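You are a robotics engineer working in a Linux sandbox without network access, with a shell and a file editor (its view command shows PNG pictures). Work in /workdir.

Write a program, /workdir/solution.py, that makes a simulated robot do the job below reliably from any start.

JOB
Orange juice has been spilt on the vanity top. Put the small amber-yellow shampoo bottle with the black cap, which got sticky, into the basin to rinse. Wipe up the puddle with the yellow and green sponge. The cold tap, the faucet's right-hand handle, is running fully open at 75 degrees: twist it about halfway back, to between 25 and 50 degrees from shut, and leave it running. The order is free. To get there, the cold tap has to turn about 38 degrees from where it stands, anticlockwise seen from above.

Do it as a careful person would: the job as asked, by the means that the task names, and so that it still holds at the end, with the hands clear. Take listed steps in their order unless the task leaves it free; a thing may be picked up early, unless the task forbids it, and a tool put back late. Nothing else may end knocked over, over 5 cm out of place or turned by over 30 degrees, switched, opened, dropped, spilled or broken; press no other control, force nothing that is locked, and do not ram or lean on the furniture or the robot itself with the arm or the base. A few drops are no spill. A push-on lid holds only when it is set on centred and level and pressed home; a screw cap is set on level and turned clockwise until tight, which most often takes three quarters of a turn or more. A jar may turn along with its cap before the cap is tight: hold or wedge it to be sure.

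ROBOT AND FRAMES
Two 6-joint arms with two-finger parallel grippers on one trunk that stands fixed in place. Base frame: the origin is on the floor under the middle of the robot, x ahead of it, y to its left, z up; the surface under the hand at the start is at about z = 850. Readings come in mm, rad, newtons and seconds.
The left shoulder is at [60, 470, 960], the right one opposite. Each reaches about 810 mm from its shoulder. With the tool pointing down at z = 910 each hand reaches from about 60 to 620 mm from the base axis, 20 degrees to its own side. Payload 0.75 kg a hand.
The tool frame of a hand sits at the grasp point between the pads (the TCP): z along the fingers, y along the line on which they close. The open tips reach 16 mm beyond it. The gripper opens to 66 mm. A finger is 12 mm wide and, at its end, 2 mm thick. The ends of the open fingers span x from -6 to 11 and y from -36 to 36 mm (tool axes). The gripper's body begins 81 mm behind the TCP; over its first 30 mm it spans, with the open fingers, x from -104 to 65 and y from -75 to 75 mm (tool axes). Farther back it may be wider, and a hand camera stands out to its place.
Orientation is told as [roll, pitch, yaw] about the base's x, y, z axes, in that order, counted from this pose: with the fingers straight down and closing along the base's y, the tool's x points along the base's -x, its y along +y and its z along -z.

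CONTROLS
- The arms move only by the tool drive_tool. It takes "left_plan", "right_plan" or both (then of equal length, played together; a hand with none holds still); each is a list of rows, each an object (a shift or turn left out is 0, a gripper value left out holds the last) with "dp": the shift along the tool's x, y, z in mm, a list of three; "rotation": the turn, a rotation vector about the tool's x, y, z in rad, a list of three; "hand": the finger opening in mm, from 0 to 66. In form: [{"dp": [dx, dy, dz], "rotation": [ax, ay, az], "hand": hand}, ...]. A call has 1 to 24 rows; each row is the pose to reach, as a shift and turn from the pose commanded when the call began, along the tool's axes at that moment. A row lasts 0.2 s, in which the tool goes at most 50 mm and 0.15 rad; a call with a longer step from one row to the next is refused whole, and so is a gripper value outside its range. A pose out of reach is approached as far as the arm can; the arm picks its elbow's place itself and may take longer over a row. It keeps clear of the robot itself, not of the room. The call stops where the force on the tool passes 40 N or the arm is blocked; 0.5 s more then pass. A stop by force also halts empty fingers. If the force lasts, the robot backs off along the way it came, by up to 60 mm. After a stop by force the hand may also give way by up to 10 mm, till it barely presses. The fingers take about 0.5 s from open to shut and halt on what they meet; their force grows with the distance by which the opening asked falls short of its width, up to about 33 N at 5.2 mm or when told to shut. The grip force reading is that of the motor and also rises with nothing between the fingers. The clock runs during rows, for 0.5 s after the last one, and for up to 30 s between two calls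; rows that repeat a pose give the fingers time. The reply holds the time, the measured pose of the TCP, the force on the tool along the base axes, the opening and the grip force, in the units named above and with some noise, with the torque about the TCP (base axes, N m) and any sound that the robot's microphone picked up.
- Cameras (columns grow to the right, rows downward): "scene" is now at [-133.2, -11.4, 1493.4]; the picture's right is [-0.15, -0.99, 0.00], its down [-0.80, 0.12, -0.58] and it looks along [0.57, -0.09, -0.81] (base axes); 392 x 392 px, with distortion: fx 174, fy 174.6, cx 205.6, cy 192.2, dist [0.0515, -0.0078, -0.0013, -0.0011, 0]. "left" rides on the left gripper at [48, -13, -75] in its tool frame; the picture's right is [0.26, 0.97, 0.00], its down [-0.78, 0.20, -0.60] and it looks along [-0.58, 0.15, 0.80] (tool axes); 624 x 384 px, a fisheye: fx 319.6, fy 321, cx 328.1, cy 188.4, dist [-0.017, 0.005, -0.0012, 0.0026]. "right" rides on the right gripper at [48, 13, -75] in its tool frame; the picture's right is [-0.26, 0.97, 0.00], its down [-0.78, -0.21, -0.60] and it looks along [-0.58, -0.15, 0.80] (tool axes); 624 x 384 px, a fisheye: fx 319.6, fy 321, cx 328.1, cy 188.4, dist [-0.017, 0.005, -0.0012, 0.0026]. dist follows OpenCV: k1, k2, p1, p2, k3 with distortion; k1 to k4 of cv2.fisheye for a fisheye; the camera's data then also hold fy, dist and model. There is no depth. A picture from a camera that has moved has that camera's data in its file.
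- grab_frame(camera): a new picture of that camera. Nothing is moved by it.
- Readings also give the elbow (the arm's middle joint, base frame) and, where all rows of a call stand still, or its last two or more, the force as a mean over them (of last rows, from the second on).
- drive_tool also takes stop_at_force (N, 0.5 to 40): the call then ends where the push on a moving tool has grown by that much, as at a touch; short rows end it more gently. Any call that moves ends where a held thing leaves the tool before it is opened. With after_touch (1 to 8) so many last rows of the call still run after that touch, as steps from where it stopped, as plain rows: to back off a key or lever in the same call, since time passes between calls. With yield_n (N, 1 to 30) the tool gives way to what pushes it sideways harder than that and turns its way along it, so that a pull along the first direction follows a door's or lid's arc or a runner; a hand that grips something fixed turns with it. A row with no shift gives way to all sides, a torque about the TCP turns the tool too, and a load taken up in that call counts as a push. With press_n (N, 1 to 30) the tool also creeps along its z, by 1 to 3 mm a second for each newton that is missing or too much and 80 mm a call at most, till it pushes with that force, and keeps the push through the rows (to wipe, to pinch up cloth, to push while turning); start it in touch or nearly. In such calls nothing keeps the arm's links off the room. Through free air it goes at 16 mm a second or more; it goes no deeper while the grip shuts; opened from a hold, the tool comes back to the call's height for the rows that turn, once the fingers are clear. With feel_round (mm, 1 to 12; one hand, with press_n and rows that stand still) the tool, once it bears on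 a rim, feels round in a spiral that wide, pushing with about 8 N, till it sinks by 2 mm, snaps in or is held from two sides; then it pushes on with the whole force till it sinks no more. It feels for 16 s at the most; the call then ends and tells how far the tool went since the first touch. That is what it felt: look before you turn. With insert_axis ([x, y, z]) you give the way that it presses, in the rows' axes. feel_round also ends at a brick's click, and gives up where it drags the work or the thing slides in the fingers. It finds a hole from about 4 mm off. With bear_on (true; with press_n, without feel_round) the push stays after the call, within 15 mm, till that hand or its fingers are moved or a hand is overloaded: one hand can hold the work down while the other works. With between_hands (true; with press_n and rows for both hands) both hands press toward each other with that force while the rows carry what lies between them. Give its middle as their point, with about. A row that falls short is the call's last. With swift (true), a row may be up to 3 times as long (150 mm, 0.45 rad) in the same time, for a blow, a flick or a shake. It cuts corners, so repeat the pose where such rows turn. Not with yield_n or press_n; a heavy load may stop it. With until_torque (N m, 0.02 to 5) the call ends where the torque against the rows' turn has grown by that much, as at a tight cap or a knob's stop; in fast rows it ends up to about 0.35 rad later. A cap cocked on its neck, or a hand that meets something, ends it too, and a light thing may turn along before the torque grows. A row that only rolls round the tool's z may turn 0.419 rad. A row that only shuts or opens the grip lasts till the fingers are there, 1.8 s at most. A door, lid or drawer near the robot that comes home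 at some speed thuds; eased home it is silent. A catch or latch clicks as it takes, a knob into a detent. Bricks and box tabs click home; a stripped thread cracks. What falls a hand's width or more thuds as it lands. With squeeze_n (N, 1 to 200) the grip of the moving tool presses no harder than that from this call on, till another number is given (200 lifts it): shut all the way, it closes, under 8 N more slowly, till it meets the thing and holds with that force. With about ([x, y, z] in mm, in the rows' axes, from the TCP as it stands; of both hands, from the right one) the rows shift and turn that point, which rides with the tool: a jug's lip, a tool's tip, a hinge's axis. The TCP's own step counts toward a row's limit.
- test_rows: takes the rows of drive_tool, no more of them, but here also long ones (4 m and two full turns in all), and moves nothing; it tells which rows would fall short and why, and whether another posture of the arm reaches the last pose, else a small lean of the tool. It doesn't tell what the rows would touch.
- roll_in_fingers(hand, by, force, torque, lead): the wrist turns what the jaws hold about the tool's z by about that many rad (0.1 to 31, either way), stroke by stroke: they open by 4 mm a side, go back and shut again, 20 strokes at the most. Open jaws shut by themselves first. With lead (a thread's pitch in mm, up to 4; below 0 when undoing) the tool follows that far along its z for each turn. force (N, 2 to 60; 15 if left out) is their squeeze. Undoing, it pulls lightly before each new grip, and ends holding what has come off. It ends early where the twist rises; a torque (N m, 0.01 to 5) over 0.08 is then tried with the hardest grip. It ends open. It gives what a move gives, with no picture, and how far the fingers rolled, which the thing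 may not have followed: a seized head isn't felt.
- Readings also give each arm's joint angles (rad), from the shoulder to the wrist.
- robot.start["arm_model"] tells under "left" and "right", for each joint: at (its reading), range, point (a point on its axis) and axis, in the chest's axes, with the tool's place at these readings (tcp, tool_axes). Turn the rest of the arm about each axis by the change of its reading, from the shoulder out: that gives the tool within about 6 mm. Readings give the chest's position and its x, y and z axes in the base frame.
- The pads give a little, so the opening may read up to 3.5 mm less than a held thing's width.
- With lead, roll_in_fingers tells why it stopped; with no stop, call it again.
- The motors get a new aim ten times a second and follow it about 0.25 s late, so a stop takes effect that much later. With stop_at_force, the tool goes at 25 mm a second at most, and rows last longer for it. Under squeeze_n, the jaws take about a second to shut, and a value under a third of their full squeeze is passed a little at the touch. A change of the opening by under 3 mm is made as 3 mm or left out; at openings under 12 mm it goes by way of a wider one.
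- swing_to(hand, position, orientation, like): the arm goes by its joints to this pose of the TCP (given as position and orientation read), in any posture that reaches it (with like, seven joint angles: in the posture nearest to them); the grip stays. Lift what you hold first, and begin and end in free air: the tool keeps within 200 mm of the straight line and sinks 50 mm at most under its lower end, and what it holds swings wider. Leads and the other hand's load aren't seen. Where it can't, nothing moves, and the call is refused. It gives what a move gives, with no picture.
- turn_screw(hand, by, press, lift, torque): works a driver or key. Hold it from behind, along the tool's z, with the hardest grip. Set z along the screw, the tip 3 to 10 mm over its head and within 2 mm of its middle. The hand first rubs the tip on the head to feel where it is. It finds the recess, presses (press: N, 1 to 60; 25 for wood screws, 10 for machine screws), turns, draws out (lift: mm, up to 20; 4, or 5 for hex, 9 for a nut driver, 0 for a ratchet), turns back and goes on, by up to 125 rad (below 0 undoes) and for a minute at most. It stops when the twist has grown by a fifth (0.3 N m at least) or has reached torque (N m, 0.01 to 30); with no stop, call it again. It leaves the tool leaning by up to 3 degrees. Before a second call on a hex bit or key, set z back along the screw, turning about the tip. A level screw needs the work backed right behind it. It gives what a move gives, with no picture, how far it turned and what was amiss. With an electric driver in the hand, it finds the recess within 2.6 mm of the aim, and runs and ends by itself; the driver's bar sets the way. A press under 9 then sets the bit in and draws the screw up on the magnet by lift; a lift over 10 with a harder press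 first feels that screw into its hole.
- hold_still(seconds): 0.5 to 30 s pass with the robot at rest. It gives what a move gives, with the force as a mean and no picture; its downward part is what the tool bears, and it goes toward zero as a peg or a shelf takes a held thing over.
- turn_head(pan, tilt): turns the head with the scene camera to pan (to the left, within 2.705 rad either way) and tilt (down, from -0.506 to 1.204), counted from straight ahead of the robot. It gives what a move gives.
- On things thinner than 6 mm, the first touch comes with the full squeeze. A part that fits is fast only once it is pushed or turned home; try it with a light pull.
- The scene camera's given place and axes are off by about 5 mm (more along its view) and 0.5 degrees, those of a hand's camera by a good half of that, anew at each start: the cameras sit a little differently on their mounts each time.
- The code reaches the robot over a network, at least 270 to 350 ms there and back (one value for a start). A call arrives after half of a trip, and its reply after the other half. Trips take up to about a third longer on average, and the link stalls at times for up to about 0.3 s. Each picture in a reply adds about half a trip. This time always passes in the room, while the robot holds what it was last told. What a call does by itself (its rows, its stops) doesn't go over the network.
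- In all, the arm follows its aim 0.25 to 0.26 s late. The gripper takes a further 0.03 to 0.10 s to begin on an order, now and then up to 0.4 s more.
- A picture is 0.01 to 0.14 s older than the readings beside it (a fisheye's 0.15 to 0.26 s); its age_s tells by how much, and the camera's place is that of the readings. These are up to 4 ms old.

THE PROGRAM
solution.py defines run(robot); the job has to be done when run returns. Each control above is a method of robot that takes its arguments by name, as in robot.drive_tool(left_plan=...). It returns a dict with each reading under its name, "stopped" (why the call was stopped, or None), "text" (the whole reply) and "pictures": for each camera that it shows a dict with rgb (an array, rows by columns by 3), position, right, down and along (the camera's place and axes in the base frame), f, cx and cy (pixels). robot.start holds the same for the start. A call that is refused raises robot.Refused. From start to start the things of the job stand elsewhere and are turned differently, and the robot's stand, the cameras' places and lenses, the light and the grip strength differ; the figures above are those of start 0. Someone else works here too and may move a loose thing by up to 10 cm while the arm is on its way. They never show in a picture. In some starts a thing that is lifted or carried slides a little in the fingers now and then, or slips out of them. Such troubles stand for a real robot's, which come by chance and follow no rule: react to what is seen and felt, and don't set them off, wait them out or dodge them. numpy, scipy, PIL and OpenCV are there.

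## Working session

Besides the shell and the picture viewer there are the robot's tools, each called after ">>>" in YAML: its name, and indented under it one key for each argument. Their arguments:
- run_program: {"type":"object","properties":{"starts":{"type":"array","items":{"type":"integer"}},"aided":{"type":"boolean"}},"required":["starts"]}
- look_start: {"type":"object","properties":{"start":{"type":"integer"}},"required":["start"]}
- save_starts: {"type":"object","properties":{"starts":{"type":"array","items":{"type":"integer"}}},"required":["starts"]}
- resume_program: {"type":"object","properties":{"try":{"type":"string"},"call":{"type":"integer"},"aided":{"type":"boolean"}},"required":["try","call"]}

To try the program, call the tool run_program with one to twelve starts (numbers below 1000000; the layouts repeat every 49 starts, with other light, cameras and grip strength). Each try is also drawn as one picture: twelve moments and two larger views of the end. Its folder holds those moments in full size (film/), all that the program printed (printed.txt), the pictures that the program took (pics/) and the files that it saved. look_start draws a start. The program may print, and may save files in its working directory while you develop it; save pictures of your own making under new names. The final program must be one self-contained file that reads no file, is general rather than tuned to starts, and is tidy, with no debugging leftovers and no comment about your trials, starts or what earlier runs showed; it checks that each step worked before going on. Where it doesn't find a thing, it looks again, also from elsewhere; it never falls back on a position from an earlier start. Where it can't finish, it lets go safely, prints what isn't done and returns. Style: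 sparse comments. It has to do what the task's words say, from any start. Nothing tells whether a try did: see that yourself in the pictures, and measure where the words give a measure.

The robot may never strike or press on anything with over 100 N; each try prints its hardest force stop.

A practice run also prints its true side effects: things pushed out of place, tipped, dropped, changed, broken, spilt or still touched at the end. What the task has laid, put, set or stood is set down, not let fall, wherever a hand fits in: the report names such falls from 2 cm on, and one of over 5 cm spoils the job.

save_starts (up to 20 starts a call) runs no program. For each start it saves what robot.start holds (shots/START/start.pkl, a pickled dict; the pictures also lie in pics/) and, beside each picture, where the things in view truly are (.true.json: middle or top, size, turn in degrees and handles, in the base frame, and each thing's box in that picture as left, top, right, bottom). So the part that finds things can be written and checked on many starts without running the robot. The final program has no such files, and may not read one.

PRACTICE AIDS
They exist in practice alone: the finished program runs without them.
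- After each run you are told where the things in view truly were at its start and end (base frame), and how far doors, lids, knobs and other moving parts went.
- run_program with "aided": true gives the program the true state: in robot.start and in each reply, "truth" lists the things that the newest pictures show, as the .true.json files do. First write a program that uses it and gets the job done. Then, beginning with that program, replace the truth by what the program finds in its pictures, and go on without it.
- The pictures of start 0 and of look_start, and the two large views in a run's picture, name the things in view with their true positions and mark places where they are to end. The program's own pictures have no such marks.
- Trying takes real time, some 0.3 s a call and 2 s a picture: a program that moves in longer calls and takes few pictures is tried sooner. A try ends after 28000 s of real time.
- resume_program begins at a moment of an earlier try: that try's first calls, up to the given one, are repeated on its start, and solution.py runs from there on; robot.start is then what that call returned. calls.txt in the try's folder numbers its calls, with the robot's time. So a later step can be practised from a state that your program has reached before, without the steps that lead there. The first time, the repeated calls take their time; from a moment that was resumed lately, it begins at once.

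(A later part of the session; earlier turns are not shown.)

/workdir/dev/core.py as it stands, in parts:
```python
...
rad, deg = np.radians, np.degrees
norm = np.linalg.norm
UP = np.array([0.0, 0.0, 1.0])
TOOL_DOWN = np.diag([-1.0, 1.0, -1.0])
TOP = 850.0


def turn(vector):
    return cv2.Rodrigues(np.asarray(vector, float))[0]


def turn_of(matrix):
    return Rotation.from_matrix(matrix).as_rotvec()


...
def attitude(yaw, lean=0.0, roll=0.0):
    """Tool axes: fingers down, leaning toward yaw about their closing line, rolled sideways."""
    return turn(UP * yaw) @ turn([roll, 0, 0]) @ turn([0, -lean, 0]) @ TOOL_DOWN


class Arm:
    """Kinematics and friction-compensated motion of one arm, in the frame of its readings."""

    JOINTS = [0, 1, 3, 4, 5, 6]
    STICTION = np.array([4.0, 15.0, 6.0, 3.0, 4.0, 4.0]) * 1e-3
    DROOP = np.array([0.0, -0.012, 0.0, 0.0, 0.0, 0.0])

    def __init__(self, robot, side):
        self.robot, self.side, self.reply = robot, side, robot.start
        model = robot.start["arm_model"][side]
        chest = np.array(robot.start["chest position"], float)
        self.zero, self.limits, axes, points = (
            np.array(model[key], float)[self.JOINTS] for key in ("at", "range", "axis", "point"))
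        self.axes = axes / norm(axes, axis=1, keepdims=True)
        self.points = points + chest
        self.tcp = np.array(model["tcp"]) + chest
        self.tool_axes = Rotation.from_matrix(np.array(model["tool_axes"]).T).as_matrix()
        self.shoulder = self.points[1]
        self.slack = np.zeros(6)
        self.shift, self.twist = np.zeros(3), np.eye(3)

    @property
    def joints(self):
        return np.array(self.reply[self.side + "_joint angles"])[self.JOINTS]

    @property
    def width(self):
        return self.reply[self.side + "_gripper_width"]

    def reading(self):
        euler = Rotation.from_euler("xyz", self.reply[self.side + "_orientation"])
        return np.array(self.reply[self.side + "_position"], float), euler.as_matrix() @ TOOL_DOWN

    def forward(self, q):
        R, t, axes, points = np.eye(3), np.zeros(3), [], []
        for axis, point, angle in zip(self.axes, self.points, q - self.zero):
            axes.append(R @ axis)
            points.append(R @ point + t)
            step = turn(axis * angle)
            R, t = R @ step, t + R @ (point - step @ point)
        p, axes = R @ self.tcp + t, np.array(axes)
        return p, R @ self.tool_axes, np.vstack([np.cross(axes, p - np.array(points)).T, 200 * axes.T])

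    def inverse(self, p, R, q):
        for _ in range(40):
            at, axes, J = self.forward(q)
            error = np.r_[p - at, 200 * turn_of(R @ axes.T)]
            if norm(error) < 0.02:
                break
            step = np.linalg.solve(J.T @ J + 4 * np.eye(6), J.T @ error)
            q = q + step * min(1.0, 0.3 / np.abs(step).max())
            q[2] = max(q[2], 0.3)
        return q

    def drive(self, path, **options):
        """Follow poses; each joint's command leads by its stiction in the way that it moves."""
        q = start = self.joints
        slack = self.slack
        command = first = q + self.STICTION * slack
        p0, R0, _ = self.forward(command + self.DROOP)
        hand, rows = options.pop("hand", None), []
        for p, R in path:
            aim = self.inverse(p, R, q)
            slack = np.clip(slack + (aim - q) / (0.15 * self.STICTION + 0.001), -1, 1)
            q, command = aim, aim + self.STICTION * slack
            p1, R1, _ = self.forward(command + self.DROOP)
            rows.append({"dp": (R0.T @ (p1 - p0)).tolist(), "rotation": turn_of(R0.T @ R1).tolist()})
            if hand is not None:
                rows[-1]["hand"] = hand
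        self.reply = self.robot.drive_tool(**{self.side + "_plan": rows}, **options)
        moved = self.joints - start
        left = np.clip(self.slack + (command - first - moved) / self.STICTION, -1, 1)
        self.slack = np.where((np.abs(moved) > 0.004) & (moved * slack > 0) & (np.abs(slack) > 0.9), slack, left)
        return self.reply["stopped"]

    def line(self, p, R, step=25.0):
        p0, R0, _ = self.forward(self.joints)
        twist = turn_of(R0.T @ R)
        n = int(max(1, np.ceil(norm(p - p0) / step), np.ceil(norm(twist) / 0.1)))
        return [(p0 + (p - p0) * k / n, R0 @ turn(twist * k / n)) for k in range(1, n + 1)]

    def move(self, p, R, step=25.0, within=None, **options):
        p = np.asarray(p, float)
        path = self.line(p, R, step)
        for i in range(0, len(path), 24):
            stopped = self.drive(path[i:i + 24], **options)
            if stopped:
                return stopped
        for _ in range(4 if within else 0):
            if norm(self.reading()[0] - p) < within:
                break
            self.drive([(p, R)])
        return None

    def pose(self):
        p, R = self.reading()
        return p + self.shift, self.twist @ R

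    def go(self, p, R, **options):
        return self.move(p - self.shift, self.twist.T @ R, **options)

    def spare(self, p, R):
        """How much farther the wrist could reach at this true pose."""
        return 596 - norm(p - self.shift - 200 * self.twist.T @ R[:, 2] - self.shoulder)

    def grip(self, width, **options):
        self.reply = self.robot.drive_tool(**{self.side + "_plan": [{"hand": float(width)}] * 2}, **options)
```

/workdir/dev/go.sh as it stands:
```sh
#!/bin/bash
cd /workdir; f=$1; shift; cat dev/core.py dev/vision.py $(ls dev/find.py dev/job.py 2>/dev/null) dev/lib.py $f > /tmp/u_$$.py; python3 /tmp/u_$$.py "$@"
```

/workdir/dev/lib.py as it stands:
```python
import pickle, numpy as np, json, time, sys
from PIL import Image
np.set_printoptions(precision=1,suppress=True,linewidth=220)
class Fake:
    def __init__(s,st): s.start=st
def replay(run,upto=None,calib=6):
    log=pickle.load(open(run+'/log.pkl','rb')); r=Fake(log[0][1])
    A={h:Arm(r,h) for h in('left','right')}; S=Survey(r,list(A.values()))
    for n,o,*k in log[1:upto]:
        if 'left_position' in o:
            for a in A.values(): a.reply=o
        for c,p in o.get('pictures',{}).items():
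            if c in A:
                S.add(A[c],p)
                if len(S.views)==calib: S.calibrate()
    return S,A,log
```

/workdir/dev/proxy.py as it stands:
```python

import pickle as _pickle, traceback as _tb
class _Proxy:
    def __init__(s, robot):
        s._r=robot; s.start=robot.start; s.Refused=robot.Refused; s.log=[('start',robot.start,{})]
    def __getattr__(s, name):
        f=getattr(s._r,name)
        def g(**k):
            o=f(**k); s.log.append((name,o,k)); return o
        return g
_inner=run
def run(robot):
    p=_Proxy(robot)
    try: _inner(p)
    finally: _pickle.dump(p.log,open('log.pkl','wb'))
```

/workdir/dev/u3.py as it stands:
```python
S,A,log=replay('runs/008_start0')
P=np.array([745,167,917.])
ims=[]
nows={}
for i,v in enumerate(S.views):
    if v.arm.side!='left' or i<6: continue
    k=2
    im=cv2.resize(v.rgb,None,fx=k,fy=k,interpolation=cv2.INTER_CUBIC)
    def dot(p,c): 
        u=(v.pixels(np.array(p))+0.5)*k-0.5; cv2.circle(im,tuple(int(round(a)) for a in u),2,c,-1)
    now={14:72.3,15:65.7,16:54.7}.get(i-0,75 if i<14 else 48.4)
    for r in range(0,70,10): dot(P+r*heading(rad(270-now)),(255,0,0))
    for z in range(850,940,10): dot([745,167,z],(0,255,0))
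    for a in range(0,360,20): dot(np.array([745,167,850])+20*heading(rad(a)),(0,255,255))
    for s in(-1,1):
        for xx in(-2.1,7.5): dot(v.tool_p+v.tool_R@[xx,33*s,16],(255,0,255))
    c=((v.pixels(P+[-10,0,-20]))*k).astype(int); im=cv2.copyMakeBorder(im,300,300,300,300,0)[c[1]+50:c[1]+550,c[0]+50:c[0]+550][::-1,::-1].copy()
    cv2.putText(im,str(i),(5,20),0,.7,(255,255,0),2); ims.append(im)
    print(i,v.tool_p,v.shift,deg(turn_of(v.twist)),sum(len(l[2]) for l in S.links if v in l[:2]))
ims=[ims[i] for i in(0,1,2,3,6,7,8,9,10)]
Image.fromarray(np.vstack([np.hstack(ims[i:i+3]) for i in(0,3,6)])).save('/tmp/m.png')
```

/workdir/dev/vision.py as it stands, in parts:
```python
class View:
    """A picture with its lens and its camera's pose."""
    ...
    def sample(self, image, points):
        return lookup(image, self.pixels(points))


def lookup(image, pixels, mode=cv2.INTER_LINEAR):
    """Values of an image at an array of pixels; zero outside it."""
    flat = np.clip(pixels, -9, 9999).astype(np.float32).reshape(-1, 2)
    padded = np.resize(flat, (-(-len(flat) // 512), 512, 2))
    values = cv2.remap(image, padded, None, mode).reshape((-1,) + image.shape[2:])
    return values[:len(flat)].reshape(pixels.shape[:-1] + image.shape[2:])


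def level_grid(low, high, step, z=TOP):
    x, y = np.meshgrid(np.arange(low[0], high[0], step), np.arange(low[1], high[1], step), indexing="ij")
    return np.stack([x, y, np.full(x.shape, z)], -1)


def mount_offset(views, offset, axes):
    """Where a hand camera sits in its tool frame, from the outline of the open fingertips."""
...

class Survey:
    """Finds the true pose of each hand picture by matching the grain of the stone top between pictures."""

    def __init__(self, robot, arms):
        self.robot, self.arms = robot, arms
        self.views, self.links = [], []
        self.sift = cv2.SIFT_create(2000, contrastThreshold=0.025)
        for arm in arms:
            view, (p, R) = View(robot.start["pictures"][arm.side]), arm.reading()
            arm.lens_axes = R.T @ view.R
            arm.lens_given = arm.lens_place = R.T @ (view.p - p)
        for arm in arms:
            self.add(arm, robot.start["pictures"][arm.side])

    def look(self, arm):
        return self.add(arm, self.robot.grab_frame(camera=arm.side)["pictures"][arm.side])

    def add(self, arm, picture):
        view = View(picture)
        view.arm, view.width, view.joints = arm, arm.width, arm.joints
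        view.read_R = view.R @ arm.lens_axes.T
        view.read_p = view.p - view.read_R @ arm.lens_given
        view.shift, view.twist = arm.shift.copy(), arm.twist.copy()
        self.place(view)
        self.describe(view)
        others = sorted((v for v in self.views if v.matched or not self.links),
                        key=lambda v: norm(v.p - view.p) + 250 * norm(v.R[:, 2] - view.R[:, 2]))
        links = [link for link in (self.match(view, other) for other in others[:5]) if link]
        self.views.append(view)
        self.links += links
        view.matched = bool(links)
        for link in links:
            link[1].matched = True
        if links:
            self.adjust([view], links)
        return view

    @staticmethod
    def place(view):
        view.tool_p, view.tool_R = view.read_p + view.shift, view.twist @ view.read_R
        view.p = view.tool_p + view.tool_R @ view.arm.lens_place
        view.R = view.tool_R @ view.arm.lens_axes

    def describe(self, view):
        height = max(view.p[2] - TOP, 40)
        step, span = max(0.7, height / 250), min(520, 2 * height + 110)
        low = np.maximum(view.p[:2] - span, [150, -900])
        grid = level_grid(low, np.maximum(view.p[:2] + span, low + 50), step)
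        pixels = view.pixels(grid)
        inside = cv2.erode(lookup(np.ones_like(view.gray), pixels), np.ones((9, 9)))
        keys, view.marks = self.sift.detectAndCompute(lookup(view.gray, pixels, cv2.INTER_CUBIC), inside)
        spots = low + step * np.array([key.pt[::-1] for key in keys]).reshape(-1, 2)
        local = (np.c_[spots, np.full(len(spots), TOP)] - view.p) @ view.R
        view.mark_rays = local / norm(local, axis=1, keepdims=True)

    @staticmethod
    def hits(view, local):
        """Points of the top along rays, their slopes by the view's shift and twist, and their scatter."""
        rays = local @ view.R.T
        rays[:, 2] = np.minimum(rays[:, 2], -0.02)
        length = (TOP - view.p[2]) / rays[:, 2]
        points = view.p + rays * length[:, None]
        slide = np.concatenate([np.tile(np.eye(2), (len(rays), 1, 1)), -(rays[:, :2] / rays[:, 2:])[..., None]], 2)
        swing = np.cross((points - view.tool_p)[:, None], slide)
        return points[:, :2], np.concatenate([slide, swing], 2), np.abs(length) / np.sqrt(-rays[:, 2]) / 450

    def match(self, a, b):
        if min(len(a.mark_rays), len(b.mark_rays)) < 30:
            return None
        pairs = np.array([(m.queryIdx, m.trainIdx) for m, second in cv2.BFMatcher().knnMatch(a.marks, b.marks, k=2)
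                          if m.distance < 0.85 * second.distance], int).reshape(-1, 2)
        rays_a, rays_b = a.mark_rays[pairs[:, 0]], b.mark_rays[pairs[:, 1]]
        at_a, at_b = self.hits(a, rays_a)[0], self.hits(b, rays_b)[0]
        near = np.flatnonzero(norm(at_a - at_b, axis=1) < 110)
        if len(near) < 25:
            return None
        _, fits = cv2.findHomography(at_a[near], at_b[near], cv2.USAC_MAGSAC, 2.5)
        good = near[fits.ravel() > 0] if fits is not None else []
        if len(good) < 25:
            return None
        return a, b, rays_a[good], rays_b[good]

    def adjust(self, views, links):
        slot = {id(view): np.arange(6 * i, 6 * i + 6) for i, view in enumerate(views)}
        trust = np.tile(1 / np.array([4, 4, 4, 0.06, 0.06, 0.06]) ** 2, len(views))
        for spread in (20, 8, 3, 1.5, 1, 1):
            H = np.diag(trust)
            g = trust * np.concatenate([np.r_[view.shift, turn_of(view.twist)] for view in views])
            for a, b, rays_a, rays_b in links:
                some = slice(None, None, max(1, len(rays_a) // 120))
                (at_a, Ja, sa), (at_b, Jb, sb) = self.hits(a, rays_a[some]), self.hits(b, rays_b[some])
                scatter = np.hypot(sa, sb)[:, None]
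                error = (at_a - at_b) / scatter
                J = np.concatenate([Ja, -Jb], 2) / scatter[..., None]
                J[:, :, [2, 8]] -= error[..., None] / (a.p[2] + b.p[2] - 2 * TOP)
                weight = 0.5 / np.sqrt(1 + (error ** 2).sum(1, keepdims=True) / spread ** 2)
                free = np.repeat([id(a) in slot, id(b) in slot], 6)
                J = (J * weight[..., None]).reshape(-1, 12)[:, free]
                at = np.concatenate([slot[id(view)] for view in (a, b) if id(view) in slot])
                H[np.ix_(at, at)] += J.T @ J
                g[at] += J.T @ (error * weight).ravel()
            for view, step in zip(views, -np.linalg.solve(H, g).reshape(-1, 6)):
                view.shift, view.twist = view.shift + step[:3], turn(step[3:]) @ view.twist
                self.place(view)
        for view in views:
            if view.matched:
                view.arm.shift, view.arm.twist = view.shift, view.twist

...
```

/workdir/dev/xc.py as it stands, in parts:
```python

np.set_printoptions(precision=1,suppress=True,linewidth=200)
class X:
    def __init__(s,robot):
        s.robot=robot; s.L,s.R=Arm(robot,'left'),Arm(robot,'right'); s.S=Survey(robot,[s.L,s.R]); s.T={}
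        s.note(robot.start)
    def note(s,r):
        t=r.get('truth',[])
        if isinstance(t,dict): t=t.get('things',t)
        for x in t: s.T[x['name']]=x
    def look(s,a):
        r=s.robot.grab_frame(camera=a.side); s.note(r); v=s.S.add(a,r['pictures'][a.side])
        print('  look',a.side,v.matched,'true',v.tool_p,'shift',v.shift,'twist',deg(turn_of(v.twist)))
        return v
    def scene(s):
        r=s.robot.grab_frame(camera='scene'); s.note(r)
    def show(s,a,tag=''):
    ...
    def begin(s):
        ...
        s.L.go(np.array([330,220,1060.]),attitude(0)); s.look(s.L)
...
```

```bash
cd /workdir && python3 - <<'E'
s=open('dev/core.py').read()
s=s[:s.index('class Arm:')]+'''class Arm:
    """Kinematics and friction-compensated motion of one arm. Poses are true ones, as far as calibrated."""

    JOINTS = [0, 1, 3, 4, 5, 6]
    STICTION = np.array([4.0, 15.0, 6.0, 3.0, 4.0, 4.0]) * 1e-3
    DROOP = np.array([0.0, -0.012, 0.0, 0.0, 0.0, 0.0])

    def __init__(self, robot, side):
        self.robot, self.side = robot, side
        model = robot.start["arm_model"][side]
        chest = np.array(robot.start["chest position"], float)
        self.zero, self.limits, axes, points = (
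            np.array(model[key], float)[self.JOINTS] for key in ("at", "range", "axis", "point"))
        self.axes = axes / norm(axes, axis=1, keepdims=True)
        self.points = points + chest
        self.tcp = np.array(model["tcp"]) + chest
        self.tool_axes = Rotation.from_matrix(np.array(model["tool_axes"]).T).as_matrix()
        self.shoulder = self.points[1]
        self.slack, self.offset = np.zeros(6), np.zeros(6)
        self.shift, self.twist = np.zeros(3), np.eye(3)
        self.read(robot.start)

    def read(self, reply):
        self.reply, self.width = reply, reply[self.side + "_gripper_width"]
        euler = Rotation.from_euler("xyz", reply[self.side + "_orientation"])
        self.read_p, self.read_R = np.array(reply[self.side + "_position"], float), euler.as_matrix() @ TOOL_DOWN
        q = np.array(reply[self.side + "_joint angles"])[self.JOINTS]
        self.joints = q + self.step_to(self.read_p, self.read_R, q, 60)[0]

    def forward(self, q):
        R, t, axes, points = np.eye(3), np.zeros(3), [], []
        for axis, point, angle in zip(self.axes, self.points, q - self.zero):
            axes.append(R @ axis)
            points.append(R @ point + t)
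            step = turn(axis * angle)
            R, t = R @ step, t + R @ (point - step @ point)
        p, axes = R @ self.tcp + t, np.array(axes)
        return p, R @ self.tool_axes, np.vstack([np.cross(axes, p - np.array(points)).T, axes.T])

    def step_to(self, p, R, q, damping):
        at, axes, J = self.forward(q)
        error, J = LEVER * np.r_[p - at, turn_of(R @ axes.T)], LEVER[:, None] * J
        return np.linalg.solve(J.T @ J + damping ** 2 * np.eye(6), J.T @ error), norm(error)

    def inverse(self, p, R, q):
        p, R, q = p - self.shift, self.twist.T @ R, q + self.offset
        for _ in range(40):
            step, error = self.step_to(p, R, q, 2)
            if error < 0.02:
                break
            q = q + step * min(1.0, 0.3 / np.abs(step).max())
            q[2] = max(q[2], 0.25)
        return q - self.offset

    def pose(self):
        p, R, _ = self.forward(self.joints + self.offset)
        return p + self.shift, self.twist @ R

    def spare(self, p, R):
        """How much farther the wrist could reach at this pose."""
        return 597 - norm(p - 200 * R[:, 2] - self.shoulder)

    def drive(self, aims, **options):
        """Pass through joint aims; each joint's command leads by its stiction in the way that it moves."""
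        q, slack = self.joints, self.slack
        start = q
        command = first = q + self.STICTION * slack
        p0, R0, _ = self.forward(command + self.DROOP)
        rows = []
        for aim in aims:
            slack = np.clip(slack + (aim - q) / (0.15 * self.STICTION + 0.001), -1, 1)
            q, command = aim, aim + self.STICTION * slack
            p1, R1, _ = self.forward(command + self.DROOP)
            rows.append({"dp": (R0.T @ (p1 - p0)).tolist(), "rotation": turn_of(R0.T @ R1).tolist()})
        self.read(self.robot.drive_tool(**{self.side + "_plan": rows}, **options))
        moved = self.joints - start
        left = np.clip(self.slack + (command - first - moved) / self.STICTION, -1, 1)
        self.slack = np.where((np.abs(moved) > 0.004) & (moved * slack > 0) & (np.abs(slack) > 0.9), slack, left)
        return self.reply["stopped"]

    def follow(self, poses, step=25.0, **options):
        """Go through poses in straight lines; tells why it was stopped, if it was."""
        aims, q, (p0, R0) = [], self.joints, self.pose()
        for p, R in poses:
            twist = turn_of(R0.T @ R)
            n = int(max(1, np.ceil(norm(p - p0) / step), np.ceil(norm(twist) / 0.09)))
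            for k in range(1, n + 1):
                aim = self.inverse(p0 + (p - p0) * k / n, R0 @ turn(twist * k / n), q)
                (pa, Ra, _), (pb, Rb, _) = self.forward(q), self.forward(aim)
                parts = 1 + int(max(norm(pb - pa) / 30, norm(turn_of(Ra.T @ Rb)) / 0.095))
                aims += list(np.linspace(q, aim, parts + 1)[1:])
                q = aim
            p0, R0 = p, R
        for part in np.array_split(aims, -(-len(aims) // 24)):
            stopped = self.drive(part, **options)
            if stopped:
                return stopped
        return None

    def go(self, p, R, step=25.0, within=None, **options):
        stopped = self.follow([(p, R)], step, **options)
        for _ in range(4 if within else 0):
            if stopped or norm(self.pose()[0] - p) < within:
                break
            stopped = self.follow([(p, R)])
        return stopped

    def grip(self, width, **options):
        self.read(self.robot.drive_tool(**{self.side + "_plan": [{"hand": float(width)}] * 2}, **options))
'''
s=s.replace('TOP = 850.0\n','LEVER = np.array([1, 1, 1, 200, 200, 200.0])\nTOP = 850.0\n')
open('dev/core.py','w').write(s)

s=open('dev/vision.py').read()
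a=s.index('class Survey:')
s=s[:a]+'''class Survey:
    """Finds the true pose of each hand picture, and the arms' joint offsets, by matching the grain of the stone."""

    def __init__(self, robot, arms):
        self.robot, self.arms = robot, arms
        self.views, self.links = [], []
        self.sift = cv2.SIFT_create(2000, contrastThreshold=0.025)
        for arm in arms:
            view = View(robot.start["pictures"][arm.side])
            arm.lens_axes = arm.read_R.T @ view.R
            arm.lens_given = arm.lens_place = arm.read_R.T @ (view.p - arm.read_p)
            arm.trust = np.eye(6) / OFFSET_SPREAD ** 2
        for arm in arms:
            self.add(arm, robot.start["pictures"][arm.side])

    def look(self, arm):
        return self.add(arm, self.robot.grab_frame(camera=arm.side)["pictures"][arm.side])

    def add(self, arm, picture):
        view = View(picture)
        view.arm, view.width, view.joints = arm, arm.width, arm.joints
        self.place(view, *arm.pose())
        self.describe(view)
        others = sorted((v for v in self.views if v.matched or not self.links),
                        key=lambda v: norm(v.p - view.p) + 250 * norm(v.R[:, 2] - view.R[:, 2]))
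        links = [link for link in (self.match(view, other) for other in others[:5]) if link]
        self.views.append(view)
        self.links += links
        view.matched = bool(links)
        for link in links:
            link[1].matched = True
        if links:
            self.adjust(*((self.views, self.links) if len(self.views) < 8 else ([view], links)))
        return view

    @staticmethod
    def place(view, p, R):
        view.tool_p, view.tool_R = p, R
        view.p, view.R = p + R @ view.arm.lens_place, R @ view.arm.lens_axes

    def describe(self, view):
        height = max(view.p[2] - TOP, 40)
        step, span = max(0.7, height / 250), min(520, 2 * height + 110)
        low = np.maximum(view.p[:2] - span, [150, -900])
        grid = level_grid(low, np.maximum(np.minimum(view.p[:2] + span, [765, 900]), low + 50), step)
        pixels = view.pixels(grid)
        inside = cv2.erode(lookup(np.ones_like(view.gray), pixels), np.ones((9, 9)))
        keys, view.marks = self.sift.detectAndCompute(lookup(view.gray, pixels, cv2.INTER_CUBIC), inside)
        spots = low + step * np.array([key.pt[::-1] for key in keys]).reshape(-1, 2)
        local = (np.c_[spots, np.full(len(spots), TOP)] - view.p) @ view.R
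        view.mark_rays = local / norm(local, axis=1, keepdims=True)

'''+s[s.index('    @staticmethod\n    def hits'):s.index('    def adjust')]+'''    @staticmethod
    def misfit(view):
        p, R, J = view.arm.forward(view.joints + view.arm.offset)
        return np.r_[view.tool_p - p, turn_of(view.tool_R @ R.T)], J

    def adjust(self, views, links):
        slot = {id(part): np.arange(6 * i, 6 * i + 6) for i, part in enumerate(views + self.arms)}
        for spread in (20, 8, 3, 1.5, 1, 1):
            H, g = np.zeros((6 * len(slot),) * 2), np.zeros(6 * len(slot))

            def weigh(parts, J, error):
                J = J[:, np.repeat([id(part) in slot for part in parts], 6)]
                at = np.concatenate([slot[id(part)] for part in parts if id(part) in slot])
                H[np.ix_(at, at)] += J.T @ J
                g[at] += J.T @ error

            for arm in self.arms:
                weigh([arm], np.diag(1 / OFFSET_SPREAD), arm.offset / OFFSET_SPREAD)
            for view in self.views:
                if view.matched or id(view) in slot:
                    error, J = self.misfit(view)
                    weigh([view, view.arm], np.c_[np.eye(6), -J] / PLAY[:, None], error / PLAY)
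            for a, b, rays_a, rays_b in links:
                some = slice(None, None, max(1, len(rays_a) // 120))
                (at_a, Ja, sa), (at_b, Jb, sb) = self.hits(a, rays_a[some]), self.hits(b, rays_b[some])
                scatter = np.hypot(sa, sb)[:, None]
                error = (at_a - at_b) / scatter
                J = np.concatenate([Ja, -Jb], 2) / scatter[..., None]
                J[:, :, [2, 8]] -= error[..., None] / (a.p[2] + b.p[2] - 2 * TOP)
                weight = 0.5 / np.sqrt(1 + (error ** 2).sum(1, keepdims=True) / spread ** 2)
                weigh([a, b], (J * weight[..., None]).reshape(-1, 12), (error * weight).ravel())
            steps = -np.linalg.solve(H, g)
            for view in views:
                step = steps[slot[id(view)]]
                self.place(view, view.tool_p + step[:3], turn(step[3:]) @ view.tool_R)
            for arm in self.arms:
                arm.offset = arm.offset + steps[slot[id(arm)]]
        for view in views:
            error = self.misfit(view)[0]
            view.arm.shift, view.arm.twist = error[:3], turn(error[3:])

    def calibrate(self):
        for arm in self.arms:
            views = [view for view in self.views if view.arm is arm and view.width > 64]
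            arm.lens_place = mount_offset(views, arm.lens_given, arm.lens_axes)
        for view in self.views:
            self.place(view, view.tool_p, view.tool_R)
        self.adjust(self.views, self.links)
'''
s=s.replace("            arm.trust = np.eye(6) / OFFSET_SPREAD ** 2\n","")
s=s.replace('''class Survey:''','''OFFSET_SPREAD = rad([2, 1, 1, 4, 1.5, 1.5])
PLAY = np.array([1.2, 1.2, 1.2, 0.004, 0.004, 0.004])


class Survey:''')
open('dev/vision.py','w').write(s)
s=open('dev/lib.py').read().replace('a.reply=o','a.read(o)')
open('dev/lib.py','w').write(s)
s=open('dev/xc.py').read().replace("'shift',v.shift,'twist',deg(turn_of(v.twist)))","'res',a.shift,deg(turn_of(a.twist)),'dq',deg(a.offset))")
open('dev/xc.py','w').write(s)
E
cat > dev/u4.py <<'E'
for run in sys.argv[1:]:
    t=time.time(); S,A,log=replay(run); print(run,time.time()-t,[deg(a.offset) for a in A.values()])
    for v in S.views:
        e=S.misfit(v)[0]; print('  ',S.views.index(v),v.arm.side,v.matched,v.tool_p,'res',e[:3],deg(e[3:]),sum(len(l[2]) for l in S.links if l[0] is v))
E
dev/go.sh dev/u4.py runs/008_start0 runs/007_start4 runs/005_start3 runs/005_start8; sed -i 's/v.tool_p,v.shift,deg(turn_of(v.twist)),/v.tool_p,/; s/{14:72.3,15:65.7,16:54.7}.get(i-0,75/{13:72.3,14:65.7,15:54.7}.get(i-0,75/' dev/u3.py; dev/go.sh dev/u3.py >/dev/null
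```

```text
runs/008_start0 3.4774911403656006 [array([-2. , -0.4,  0.6,  4.4,  0.1,  0.3]), array([-1.9, -0.6,  0.7,  5.4, -1.7, -0.9])]
   0 left True [ 265.9  117.2 1100. ] res [0.9 1.4 0.8] [ 0.2 -0.2 -0. ] 0
   1 right True [ 322.4 -138.  1034.7] res [-0.9 -1.   0.4] [0. 0. 0.] 352
   2 right True [ 331.2 -326.1 1062.2] res [ 1.4 -0.7 -0.3] [ 0.1 -0.1  0. ] 850
   3 left True [ 328.6  220.5 1059.9] res [1.6 0.8 0.8] [ 0.2 -0.  -0.1] 728
   4 right True [ 381.2 -209.4 1070.7] res [-0.5  0.4 -0.6] [-0.  0. -0.] 1582
   5 left True [ 433.2  155.7 1039.4] res [ 0.5  0.  -0.3] [ 0.3 -0.  -0.1] 544
   6 left True [ 570.2  190.  1009. ] res [-1.   0.1 -1.6] [ 0.1  0.2 -0.2] 485
   7 left True [633.  137.7 970.5] res [ 1.4 -0.4  0.4] [ 0.1 -0.4  0.2] 60
   8 left True [666.2 143.6 928.1] res [ 1.5 -0.4  0.1] [-0.  -0.2  0.1] 112
   9 left True [695.6 147.5 912.3] res [ 0.6 -0.5  0. ] [ 0.  -0.   0.1] 136
   10 left True [693.3 140.4 914.4] res [ 0.2 -0.1 -0. ] [-0.   0.1 -0. ] 296
   11 left True [693.7 137.6 914.4] res [-0.2 -0.2  0.5] [-0.1  0.   0. ] 408
   12 left True [695.6 132.5 913.7] res [-0.3  0.2  0.4] [-0.1  0.2 -0.2] 488
   13 left True [696.8 129.2 911.7] res [0.  0.4 0.2] [-0.1  0.4 -0.1] 565
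   14 left True [699.1 125.2 911.1] res [-0.2  0.3  0.1] [-0.1  0.3 -0.1] 524
   15 left True [701.1 119.3 914.8] res [-0.3  0.2  0.1] [-0.2  0.  -0.2] 451
   16 left True [703.8 116.  913.2] res [-0.4  0.2 -0.1] [-0.   0.2 -0.2] 422
   17 left True [701.4 113.9 912.4] res [-0.3  0.5  0.3] [-0.2  0.3 -0.2] 434
   18 left True [701.1 113.7 913.2] res [-0.3  0.4  0.1] [-0.1  0.2 -0.2] 571
   19 left True [635.7 116.1 979.6] res [ 0.1 -0.4  0.8] [-0.1 -0.1  0. ] 276
runs/007_start4 6.239372730255127 [array([-0.3, -0.1,  0.3,  1. , -0.9, -1.8]), array([-1.8, -0. ,  0.2,  3.7, -0.1,  0.5])]
   0 left True [ 321.1  151.  1032.1] res [1.1 1.1 0.1] [-0.3 -0.2 -0. ] 0
   1 right True [ 330.3 -129.5 1032. ] res [-0.2 -0.9  0.5] [-0.  -0.4  0. ] 248
   2 right True [ 328.8 -248.7 1059.3] res [ 0.6 -1.4 -0.2] [-0.  -0.2 -0.1] 800
   3 left True [ 331.   217.6 1058.7] res [ 1.2  1.3 -0.2] [-0.2 -0.1 -0. ] 1026
   4 left True [ 330.4  218.3 1058.6] res [ 1.   0.9 -0.3] [-0.2 -0.2 -0. ] 2131
   5 right True [ 327.9 -249.4 1059. ] res [ 0.9 -0.3 -0.3] [-0.  -0.2 -0.1] 2139
   6 left True [ 329.6  219.  1058.5] res [ 0.8  0.7 -0.1] [-0.2 -0.1 -0. ] 3228
   7 right True [ 328.  -249.5 1059. ] res [ 0.8 -0.3 -0.3] [-0.  -0.2 -0.1] 2906
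   8 left True [ 329.7  219.  1058.6] res [ 0.9  0.7 -0.1] [-0.2 -0.1 -0. ] 4195
   9 right True [ 328.1 -249.5 1059. ] res [ 1.  -0.3 -0.3] [-0.1 -0.2 -0.1] 3436
   10 right True [ 400.5 -199.5 1001.5] res [-0.6  0.6 -0. ] [0.2 0.4 0.1] 1368
   11 right True [ 400.5 -199.4 1001.6] res [-0.6  0.7  0.1] [0.2 0.4 0.1] 2432
   12 right True [ 400.5 -199.4 1001.6] res [-0.6  0.7  0.1] [0.2 0.4 0.1] 3596
   13 left True [ 449.3  147.7 1050.5] res [-0.2  1.3 -0.3] [-0.2 -0.1  0. ] 1364
   14 left True [ 519.6  191.  1084.3] res [-0.6  0.9 -0.3] [-0.2 -0.1  0. ] 604
   15 left True [ 581.   228.8 1048.4] res [-1.2  0.1 -2. ] [-0.2  0.1 -0.1] 1160
   16 left True [ 626.   293.8 1008.8] res [-1.1 -1.  -2.6] [-0.   0.4  0. ] 214
   17 left True [ 557.3  116.1 1037.7] res [-0.8  1.  -0.2] [-0.2  0.   0.2] 679
   18 left True [599.6 179.2 972.6] res [-0.6  0.4  0.8] [ 0.  -0.2 -0. ] 821
   19 left True [561.5 351.3 958. ] res [-1.  -3.5 -0.1] [-0.2  0.  -0.5] 284
runs/005_start3 9.039838314056396 [array([-1. ,  0.2, -0.4,  1.5, -0.8,  1.7]), array([-0.4,  0.1, -0. ,  1.7, -2. , -1.3])]
   0 left True [ 331.7  138.  1033.4] res [ 0.9  1.6 -0.1] [ 0.   0.1 -0.1] 0
   1 right True [ 282.1  -71.2 1070.3] res [ 0.9 -0.4 -0.1] [ 0.   0.  -0.1] 224
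   2 right True [ 339.4 -393.5 1077.2] res [ 0.2 -1.  -0.6] [-0.   0.2 -0.1] 238
   3 right True [ 328.2 -245.7 1083.3] res [ 0.7  1.3 -0.1] [-0.   0.   0.1] 1125
   4 right True [ 334.7  -91.3 1076.9] res [ 0.8  0.6 -0.2] [ 0.1  0.  -0. ] 1765
   5 right True [ 401.3  -92.3 1003.1] res [ 0.6 -0.  -0. ] [ 0.1 -0.1 -0.1] 1872
   6 right True [404.2 -93.7 979.6] res [ 0.4 -0.5 -1.1] [-0.   0.  -0.1] 2524
   7 right True [403.2 -94.8 992.7] res [ 0.1 -0.6  0.5] [-0.   0.1 -0.1] 3837
   8 right True [388.4 -94.3 988.3] res [-0.  -0.6  0.3] [-0.1  0.1  0. ] 4078
   9 right True [ 397.5  -92.5 1003.6] res [ 0.7 -0.4  0.8] [ 0.  -0.1 -0.1] 5238
   10 right True [ 405.1  -93.6 1013.3] res [ 0.2 -0.3  0.3] [-0.2  0.1  0.1] 1952
   11 right True [ 405.9  -93.9 1002.1] res [ 0.3 -0.9 -0.1] [-0.3 -0.   0. ] 2442
   12 right True [403.5 -94.  992.9] res [ 0.5 -0.1 -0.1] [ 0.1 -0.1 -0.2] 1929
   13 right True [ 482.4 -143.8 1003.6] res [-0.2 -0.2 -0.2] [-0.   0.   0.2] 2290
   14 right True [ 546.4 -172.9  980.7] res [-0.   2.   0.5] [ 0.2 -0.1  0.2] 1460
   15 right True [ 540.3 -177.3  879.6] res [-0.8 -0.2 -0.4] [-0.   0.1 -0.1] 1164
   16 right True [ 544.9 -176.   998.2] res [-0.5 -0.2  0.3] [-0.2 -0.1 -0. ] 2073
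   17 right True [ 561.7  -81.7 1028.5] res [-0.5  3.4  1. ] [ 0.1 -0.   0.5] 1790
   18 right True [332.8   7.1 986.9] res [-0.  -0.8  0.2] [-0.   0.1 -0.1] 2305
   19 left True [ 331.7  200.1 1082.1] res [ 1.8  0.6 -0.6] [ 0.   0.  -0.1] 1328
   20 left True [ 336.8   49.4 1051. ] res [0.6 0.6 0.6] [-0.1  0.   0.2] 1872
   21 left True [335.2  -1.8 982.1] res [-0.   0.7  1. ] [-0.1  0.   0.1] 2077
   22 left True [335.4  -3.  971.9] res [-0.3  1.5  1.3] [ 0.   0.  -0.2] 1882
   23 left True [ 456.9  151.4 1044.6] res [ 0.4 -0.1  0.1] [0.1 0.1 0.2] 821
   24 left True [ 543.7  169.7 1037.7] res [ 1.3 -1.7 -0.7] [-0.1 -0.2 -0. ] 868
   25 left True [608.5 197.9 981.1] res [-0.6 -3.1 -1.3] [-0.1  0.1 -0.1] 1122
runs/005_start8 8.604874849319458 [array([-1.9, -0.2, -0. ,  3.1,  0.8,  2.3]), array([-1.4, -0.1,  0.1,  3.6, -0.6, -3.3])]
   0 left True [ 361.4  218.5 1034.7] res [ 2.3  1.9 -0. ] [ 0.1 -0.  -0.1] 0
   1 right True [ 327.6 -131.  1032.4] res [-0.1  0.  -0.2] [-0.1 -0.1  0. ] 28
   2 right True [ 332.8 -392.1 1075.8] res [ 0.1 -0.  -0.1] [ 0.3 -0.1 -0. ] 474
   3 right True [ 322.9 -249.8 1085.9] res [-0.4  0.9 -0. ] [-0.1  0.   0.1] 1430
   4 right True [ 332.2  -96.1 1079.5] res [ 0.3  0.6 -0.1] [-0.2 -0.1  0. ] 2030
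   5 right True [ 399.4  -96.3 1002. ] res [ 0.1 -0.1 -0.5] [-0.1 -0.1 -0. ] 2056
   6 right True [403.1 -95.6 981.2] res [ 0.4 -0.2 -0.4] [-0.  -0.1 -0.1] 2898
   7 right True [400.7 -99.9 988.7] res [0.1 0.1 0.9] [-0. -0.  0.] 3868
   8 right True [384.2 -97.6 994.2] res [-0.6 -0.   0.3] [-0.1 -0.  -0. ] 4105
   9 right True [ 396.3 -100.1 1008.8] res [-0.3 -0.1  0.1] [-0.1 -0.   0. ] 4828
   10 right True [ 400.6 -100.8 1009.1] res [-0.  -0.2  0. ] [ 0.2 -0.1  0.1] 1311
   11 right True [ 402.1  -99.6 1000.8] res [-0.2 -0.5  0.1] [0.3 0.3 0. ] 1357
   12 right True [ 401.1  -97.1 1000.5] res [ 0.3 -0.  -0.1] [-0.3  0.2 -0. ] 1671
   13 right True [ 479.2 -149.3 1000.8] res [ 0.2 -0.2  0.3] [0.1 0.  0.1] 2311
   14 right True [ 543.2 -178.6  979.2] res [ 0.4  0.1 -0.1] [ 0.1 -0.   0. ] 1391
   15 right True [ 542.8 -180.9  884.7] res [-0.2 -0.  -0.5] [ 0.1 -0.  -0.1] 1156
   16 right True [ 541.3 -181.2  997.6] res [-0.1 -0.1  0.3] [ 0.  -0.2 -0.1] 2107
   17 right True [ 560.4  -91.3 1021.6] res [0.6 0.3 0.5] [ 0.2 -0.1 -0. ] 1856
   18 right True [331.7   2.7 983. ] res [ 0.1 -0.4 -0.4] [-0.3 -0.  -0. ] 2047
   19 left True [ 326.8  209.3 1084.4] res [2.5 2.1 0. ] [ 0.1 -0.  -0.1] 941
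   20 left True [ 332.1   56.3 1052.1] res [-0.2  2.1  0.7] [ 0.1 -0.2  0. ] 1326
   21 left True [335.    8.7 984. ] res [-1.2  1.7  1.2] [ 0.1 -0.3  0. ] 1740
   22 left True [334.1   6.7 981.6] res [-1.3  2.3  1. ] [-0.1  0.1  0. ] 933
   23 left True [ 452.7  153.8 1037.7] res [0.7 0.1 0.5] [0.  0.  0.1] 533
   24 left True [ 538.8  176.  1036.4] res [ 0.9 -2.2 -1.5] [-0.4  0.1 -0.1] 391
   25 left True [606.4 203.7 981.2] res [ 0.6 -3.7 -2.3] [-0.5  0.1 -0.2] 336
```

View /tmp/m.png

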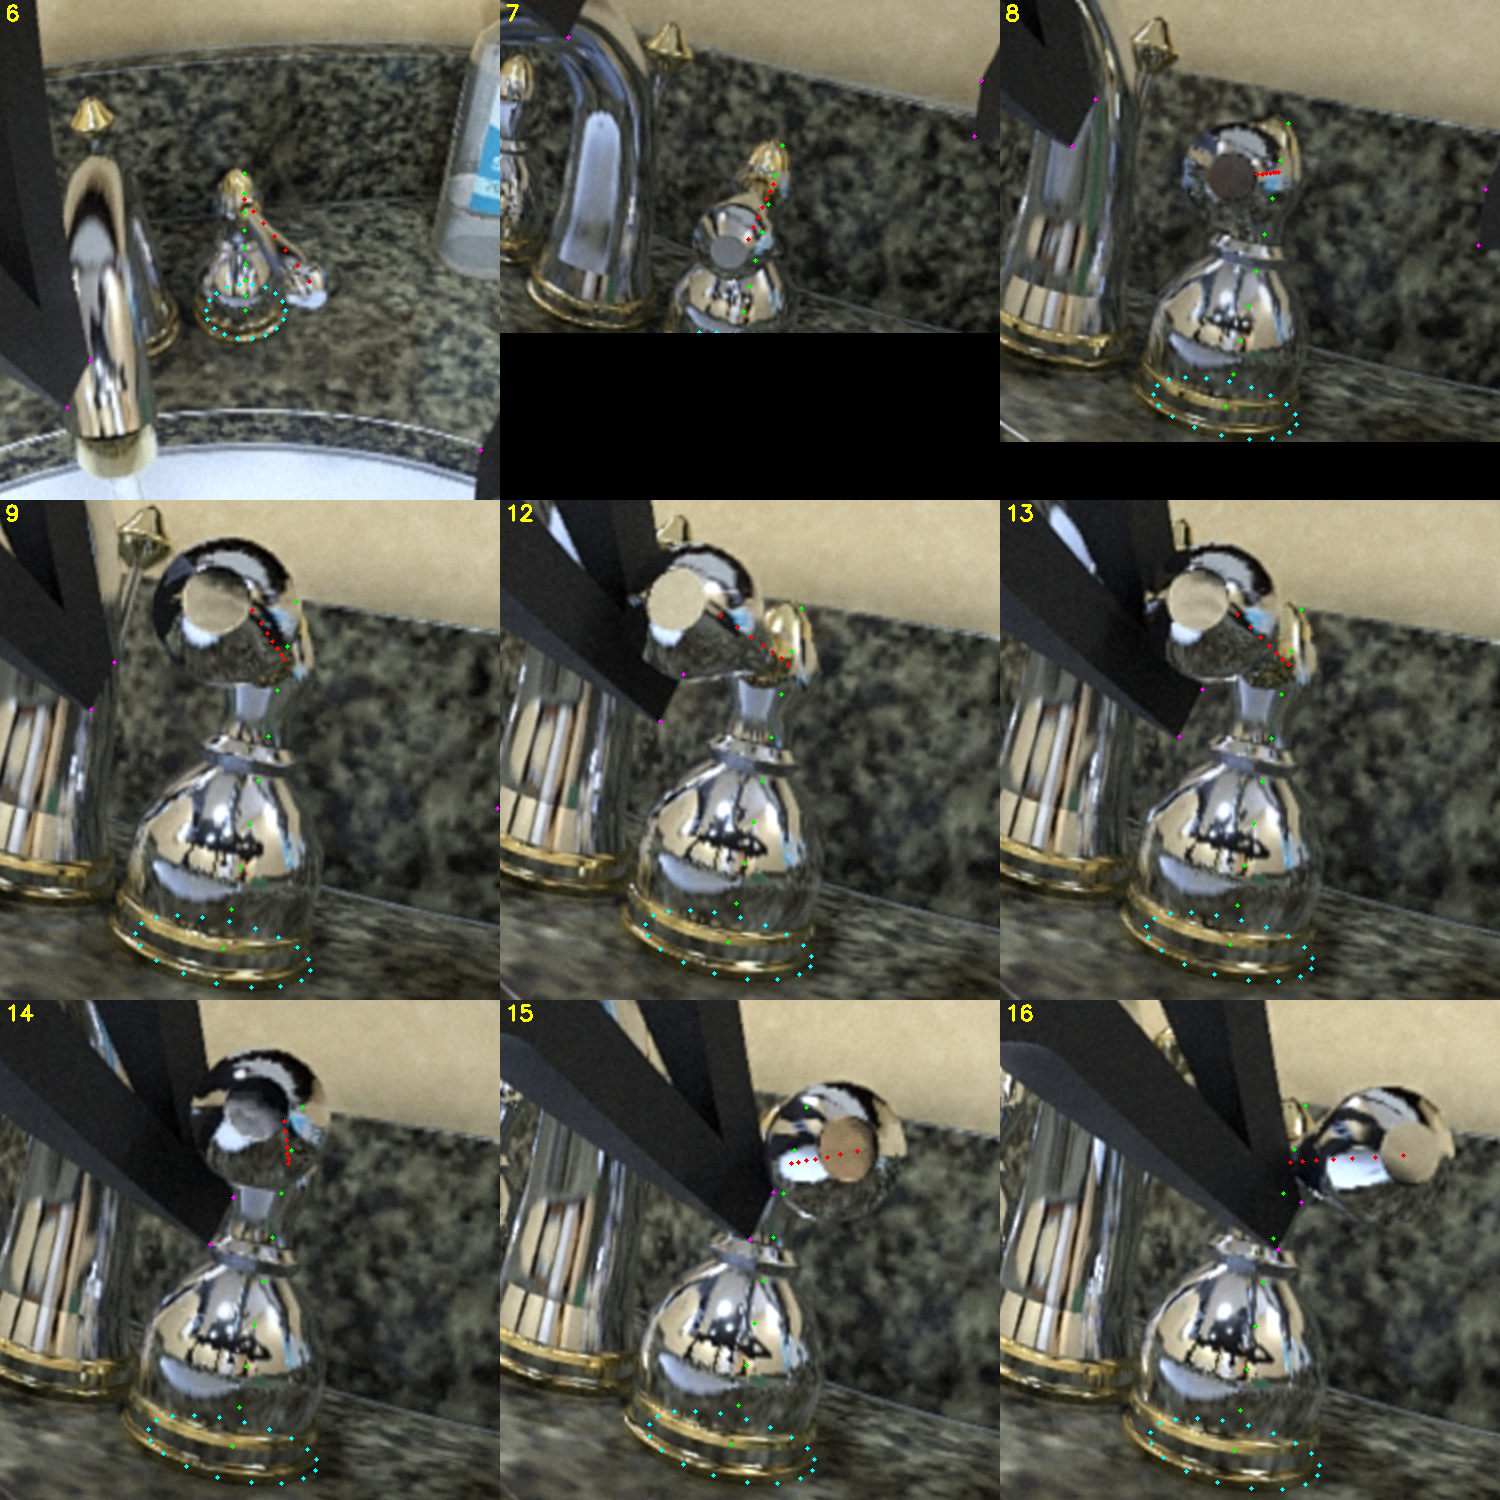

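```bash
cd /workdir && cat >> dev/xc.py <<'E'
    def orange(s,v,low=(440,-300),high=(660,-60)):
        g=level_grid(low,high,1.0); c=v.sample(v.rgb,g).astype(float)+8
        m=((c[...,0]>1.3*c[...,1])&(c[...,1]>1.25*c[...,2])&(c[...,0]>90)).astype(np.uint8)
        m=cv2.morphologyEx(m,cv2.MORPH_OPEN,np.ones((3,3)))
        pts=g[m>0]
        print('  orange',len(pts),*( (pts.mean(0),pts.min(0),pts.max(0)) if len(pts) else ()))
        return pts
    def sponge(s):
        t=s.T['sponge']; c=np.array(t['corners']); e=max((c[1]-c[0])[:2],(c[2]-c[1])[:2],key=norm)
        return np.array(t['centre']),(np.arctan2(e[1],e[0])+np.pi/2)%np.pi-np.pi/2
E
cat > dev/x3.py <<'E'
def run(robot):
    x=X(robot); x.begin(); R=x.R; x.L.go(np.array([330,330,1060.]),attitude(0))
    R.go(np.array([500,-185,1000.]),attitude(0)); v=x.look(R); pts=x.orange(v); P=pts.mean(0)
    c,yaw=x.sponge(); print(c,deg(yaw)); A=attitude(yaw)
    R.go(np.r_[c[:2],980],A); x.look(R)
    R.go(np.r_[c[:2],915],A,within=1.5); x.look(R); x.show(R)
    R.go(np.r_[c[:2],876],A,step=10); x.show(R); x.look(R); print(x.T['sponge'])
    R.grip(0,squeeze_n=12); x.show(R,'grip'); x.look(R); print(x.T['sponge'])
    R.go(np.r_[c[:2],920],A); x.show(R,'lift'); x.look(R); print(x.T['sponge'])
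    A=attitude(0)
    def check():
        p,_=R.pose(); R.go(np.r_[p[:2],930],A); R.go(np.array([450,-110,960.]),A); v=x.look(R); x.orange(v); print(x.T['sponge']); x.show(R,'check')
    check()
    for dz,dy in((0,-25),(-6,25),(-6,0)):
        a,b=np.r_[P[0]-85,P[1]+dy,876+dz],np.r_[P[0]+55,P[1]+dy,876+dz]
        R.go(a+UP*25,A); R.go(a,A,step=5); x.show(R,'down'); x.look(R); print(x.T['sponge'])
        R.go((a+b)/2,A,step=12); x.show(R,'mid'); x.look(R); print(x.T['sponge'])
        R.go(b,A,step=12); x.show(R,'end'); x.look(R); print(x.T['sponge'])
        check()
    R.go(np.r_[c[:2]+[0,80],920],A); R.go(np.r_[c[:2]+[0,80],876],A,step=6); R.grip(66); R.go(np.r_[c[:2]+[0,80],980],A); x.look(R)
    R.go(np.array([500,-185,1000.]),attitude(0)); v=x.look(R); pts=x.orange(v)
E
cat dev/core.py dev/vision.py dev/xc.py dev/x3.py dev/proxy.py > solution.py
```

```text
(no output)
```

>>> run_program:
  starts: [3]
  aided: true

```text
start 3: the program crashed; ended at 63 s after 43 calls; force stops 1, the hardest at 46 N; side effects: sponge is still touched; picture: runs/009_start3/film.png
truly, at the start (base frame, mm): small shampoo bottle middle [363.0, -263.0, 893.0], turned -128.0 degrees; basin top [513.0, 270.0, 682.0], turned -90.0 degrees; sponge middle [348.0, -92.0, 866.0]; cold tap middle [720.0, 210.0, 915.0], turned to 75.0 degrees (shut 0.0, open 75.0); lid middle [363.0, -263.0, 932.0], turned -128.0 degrees; drain stopper middle [513.0, 270.0, 694.0], slid to 0.0 (shut 0.0, open 10.0); sanitiser pump middle [763.0, 62.0, 1059.0], slid to -0.0 (shut 0.0, open 13.0)
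truly, at the end (base frame, mm): small shampoo bottle middle [363.0, -263.0, 893.0], turned -128.0 degrees; basin top [513.0, 270.0, 682.0], turned -90.0 degrees; sponge middle [527.0, -106.0, 866.0]; cold tap middle [720.0, 210.0, 915.0], turned to 75.0 degrees (shut 0.0, open 75.0); lid middle [363.0, -263.0, 932.0], turned -128.0 degrees; hand sanitiser bottle middle [767.0, 61.0, 941.0], turned -98.0 degrees; sanitiser pump middle [763.0, 62.0, 1059.0], slid to -0.0 (shut 0.0, open 13.0); toilet roll middle [427.0, -257.0, 526.0], turned 100.0 degrees; drain stopper middle [513.0, 270.0, 694.0], slid to 0.0 (shut 0.0, open 10.0); hot tap middle [745.0, 354.0, 915.0], turned to 0.0 degrees (shut 0.0, open 75.0)
truly, parts that move: cold tap turns from 0 (shut) to 75 (open) degrees: 75 at the start, 75 to 75 on the way, 75 at the end; drain stopper slides from 0 (shut) to 10 (open) mm: 0 at the start, 0 to 0 on the way, 0 at the end; sanitiser pump slides from 0 (shut) to 13 (open) mm: -0 at the start, -0 to -0 on the way, -0 at the end; drain knob slides from 0 (shut) to 30 (open) mm: -0 at the start, -0 to -0 on the way, -0 at the end; hot tap turns from 0 (shut) to 75 (open) degrees: 0 at the start, 0 to 0 on the way, 0 at the end
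]
{'name': 'sponge', 'centre': [557.0, -165.0, 867.0], 'corners': [[603.0, -194.0, 855.0], [600.0, -130.0, 861.0], [511.0, -137.0, 858.0], [519.0, -201.0, 857.0]], 'top_z': 887.0}
  look right True true [ 450.3 -115.4  958.7] res [-0.6 -0.4  0.2] [-0.1  0.1 -0.1] dq [-0.2 -0.   0.1  1.6 -2.  -1.2]
  orange 0
{'name': 'sponge', 'centre': [448.0, -112.0, 935.0], 'corners': [[490.0, -147.0, 940.0], [493.0, -81.0, 931.0], [405.0, -81.0, 933.0], [409.0, -146.0, 941.0]], 'top_z': 964.0}
check right p [ 450.3 -115.4  958.7] F [21.0, 17.7, 4.5] w 14.8 g 10.9 None t 54.4
down right p [ 475.3 -127.9  881.4] F [-0.1, -1.5, 13.6] w 14.5 g 10.8 None t 59.1
  look right True true [ 475.6 -127.9  881.2] res [-0.2 -0.4 -0.1] [ 0.   0.1 -0. ] dq [-0.2 -0.   0.1  1.6 -2.  -1.2]
{'name': 'sponge', 'centre': [472.0, -123.0, 867.0], 'corners': [[516.0, -156.0, 861.0], [514.0, -91.0, 878.0], [425.0, -97.0, 853.0], [435.0, -159.0, 864.0]], 'top_z': 890.0}
mid right p [ 534.  -114.5  874.6] F [-21.1, -12.8, 10.1] w 14.7 g 10.9 None t 61.9
  look right True true [ 533.8 -113.5  877.6] res [-0.4  0.6  2.6] [ 0.2 -0.3 -0.1] dq [-0.2 -0.1  0.1  1.6 -2.  -1.2]
{'name': 'sponge', 'centre': [527.0, -106.0, 866.0], 'corners': [[574.0, -130.0, 853.0], [563.0, -68.0, 854.0], [477.0, -83.0, 861.0], [492.0, -145.0, 861.0]], 'top_z': 887.0}
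Traceback (most recent call last):
  File "solution.py", line 421, in run
    try: _inner(p)
         ~~~~~~^^^
  File "solution.py", line 404, in run
    R.go(b,A,step=12); x.show(R,'end'); x.look(R); print(x.T['sponge'])
    ~~~~^^^^^^^^^^^^^
  File "solution.py", line 130, in go
    stopped = self.follow([(p, R)], step, **options)
  File "solution.py", line 124, in follow
    stopped = self.drive(part, **options)
  File "solution.py", line 104, in drive
    self.read(self.robot.drive_tool(**{self.side + "_plan": rows}, **options))
              ~~~~~~~~~~~~~~~~~~~~~^^^^^^^^^^^^^^^^^^^^^^^^^^^^^^^^^^^^^^^^^^
  File "solution.py", line 416, in g
    o=f(**k); s.log.append((name,o,k)); return o
Refused: row 11 steps farther than a row can; nothing moved
```

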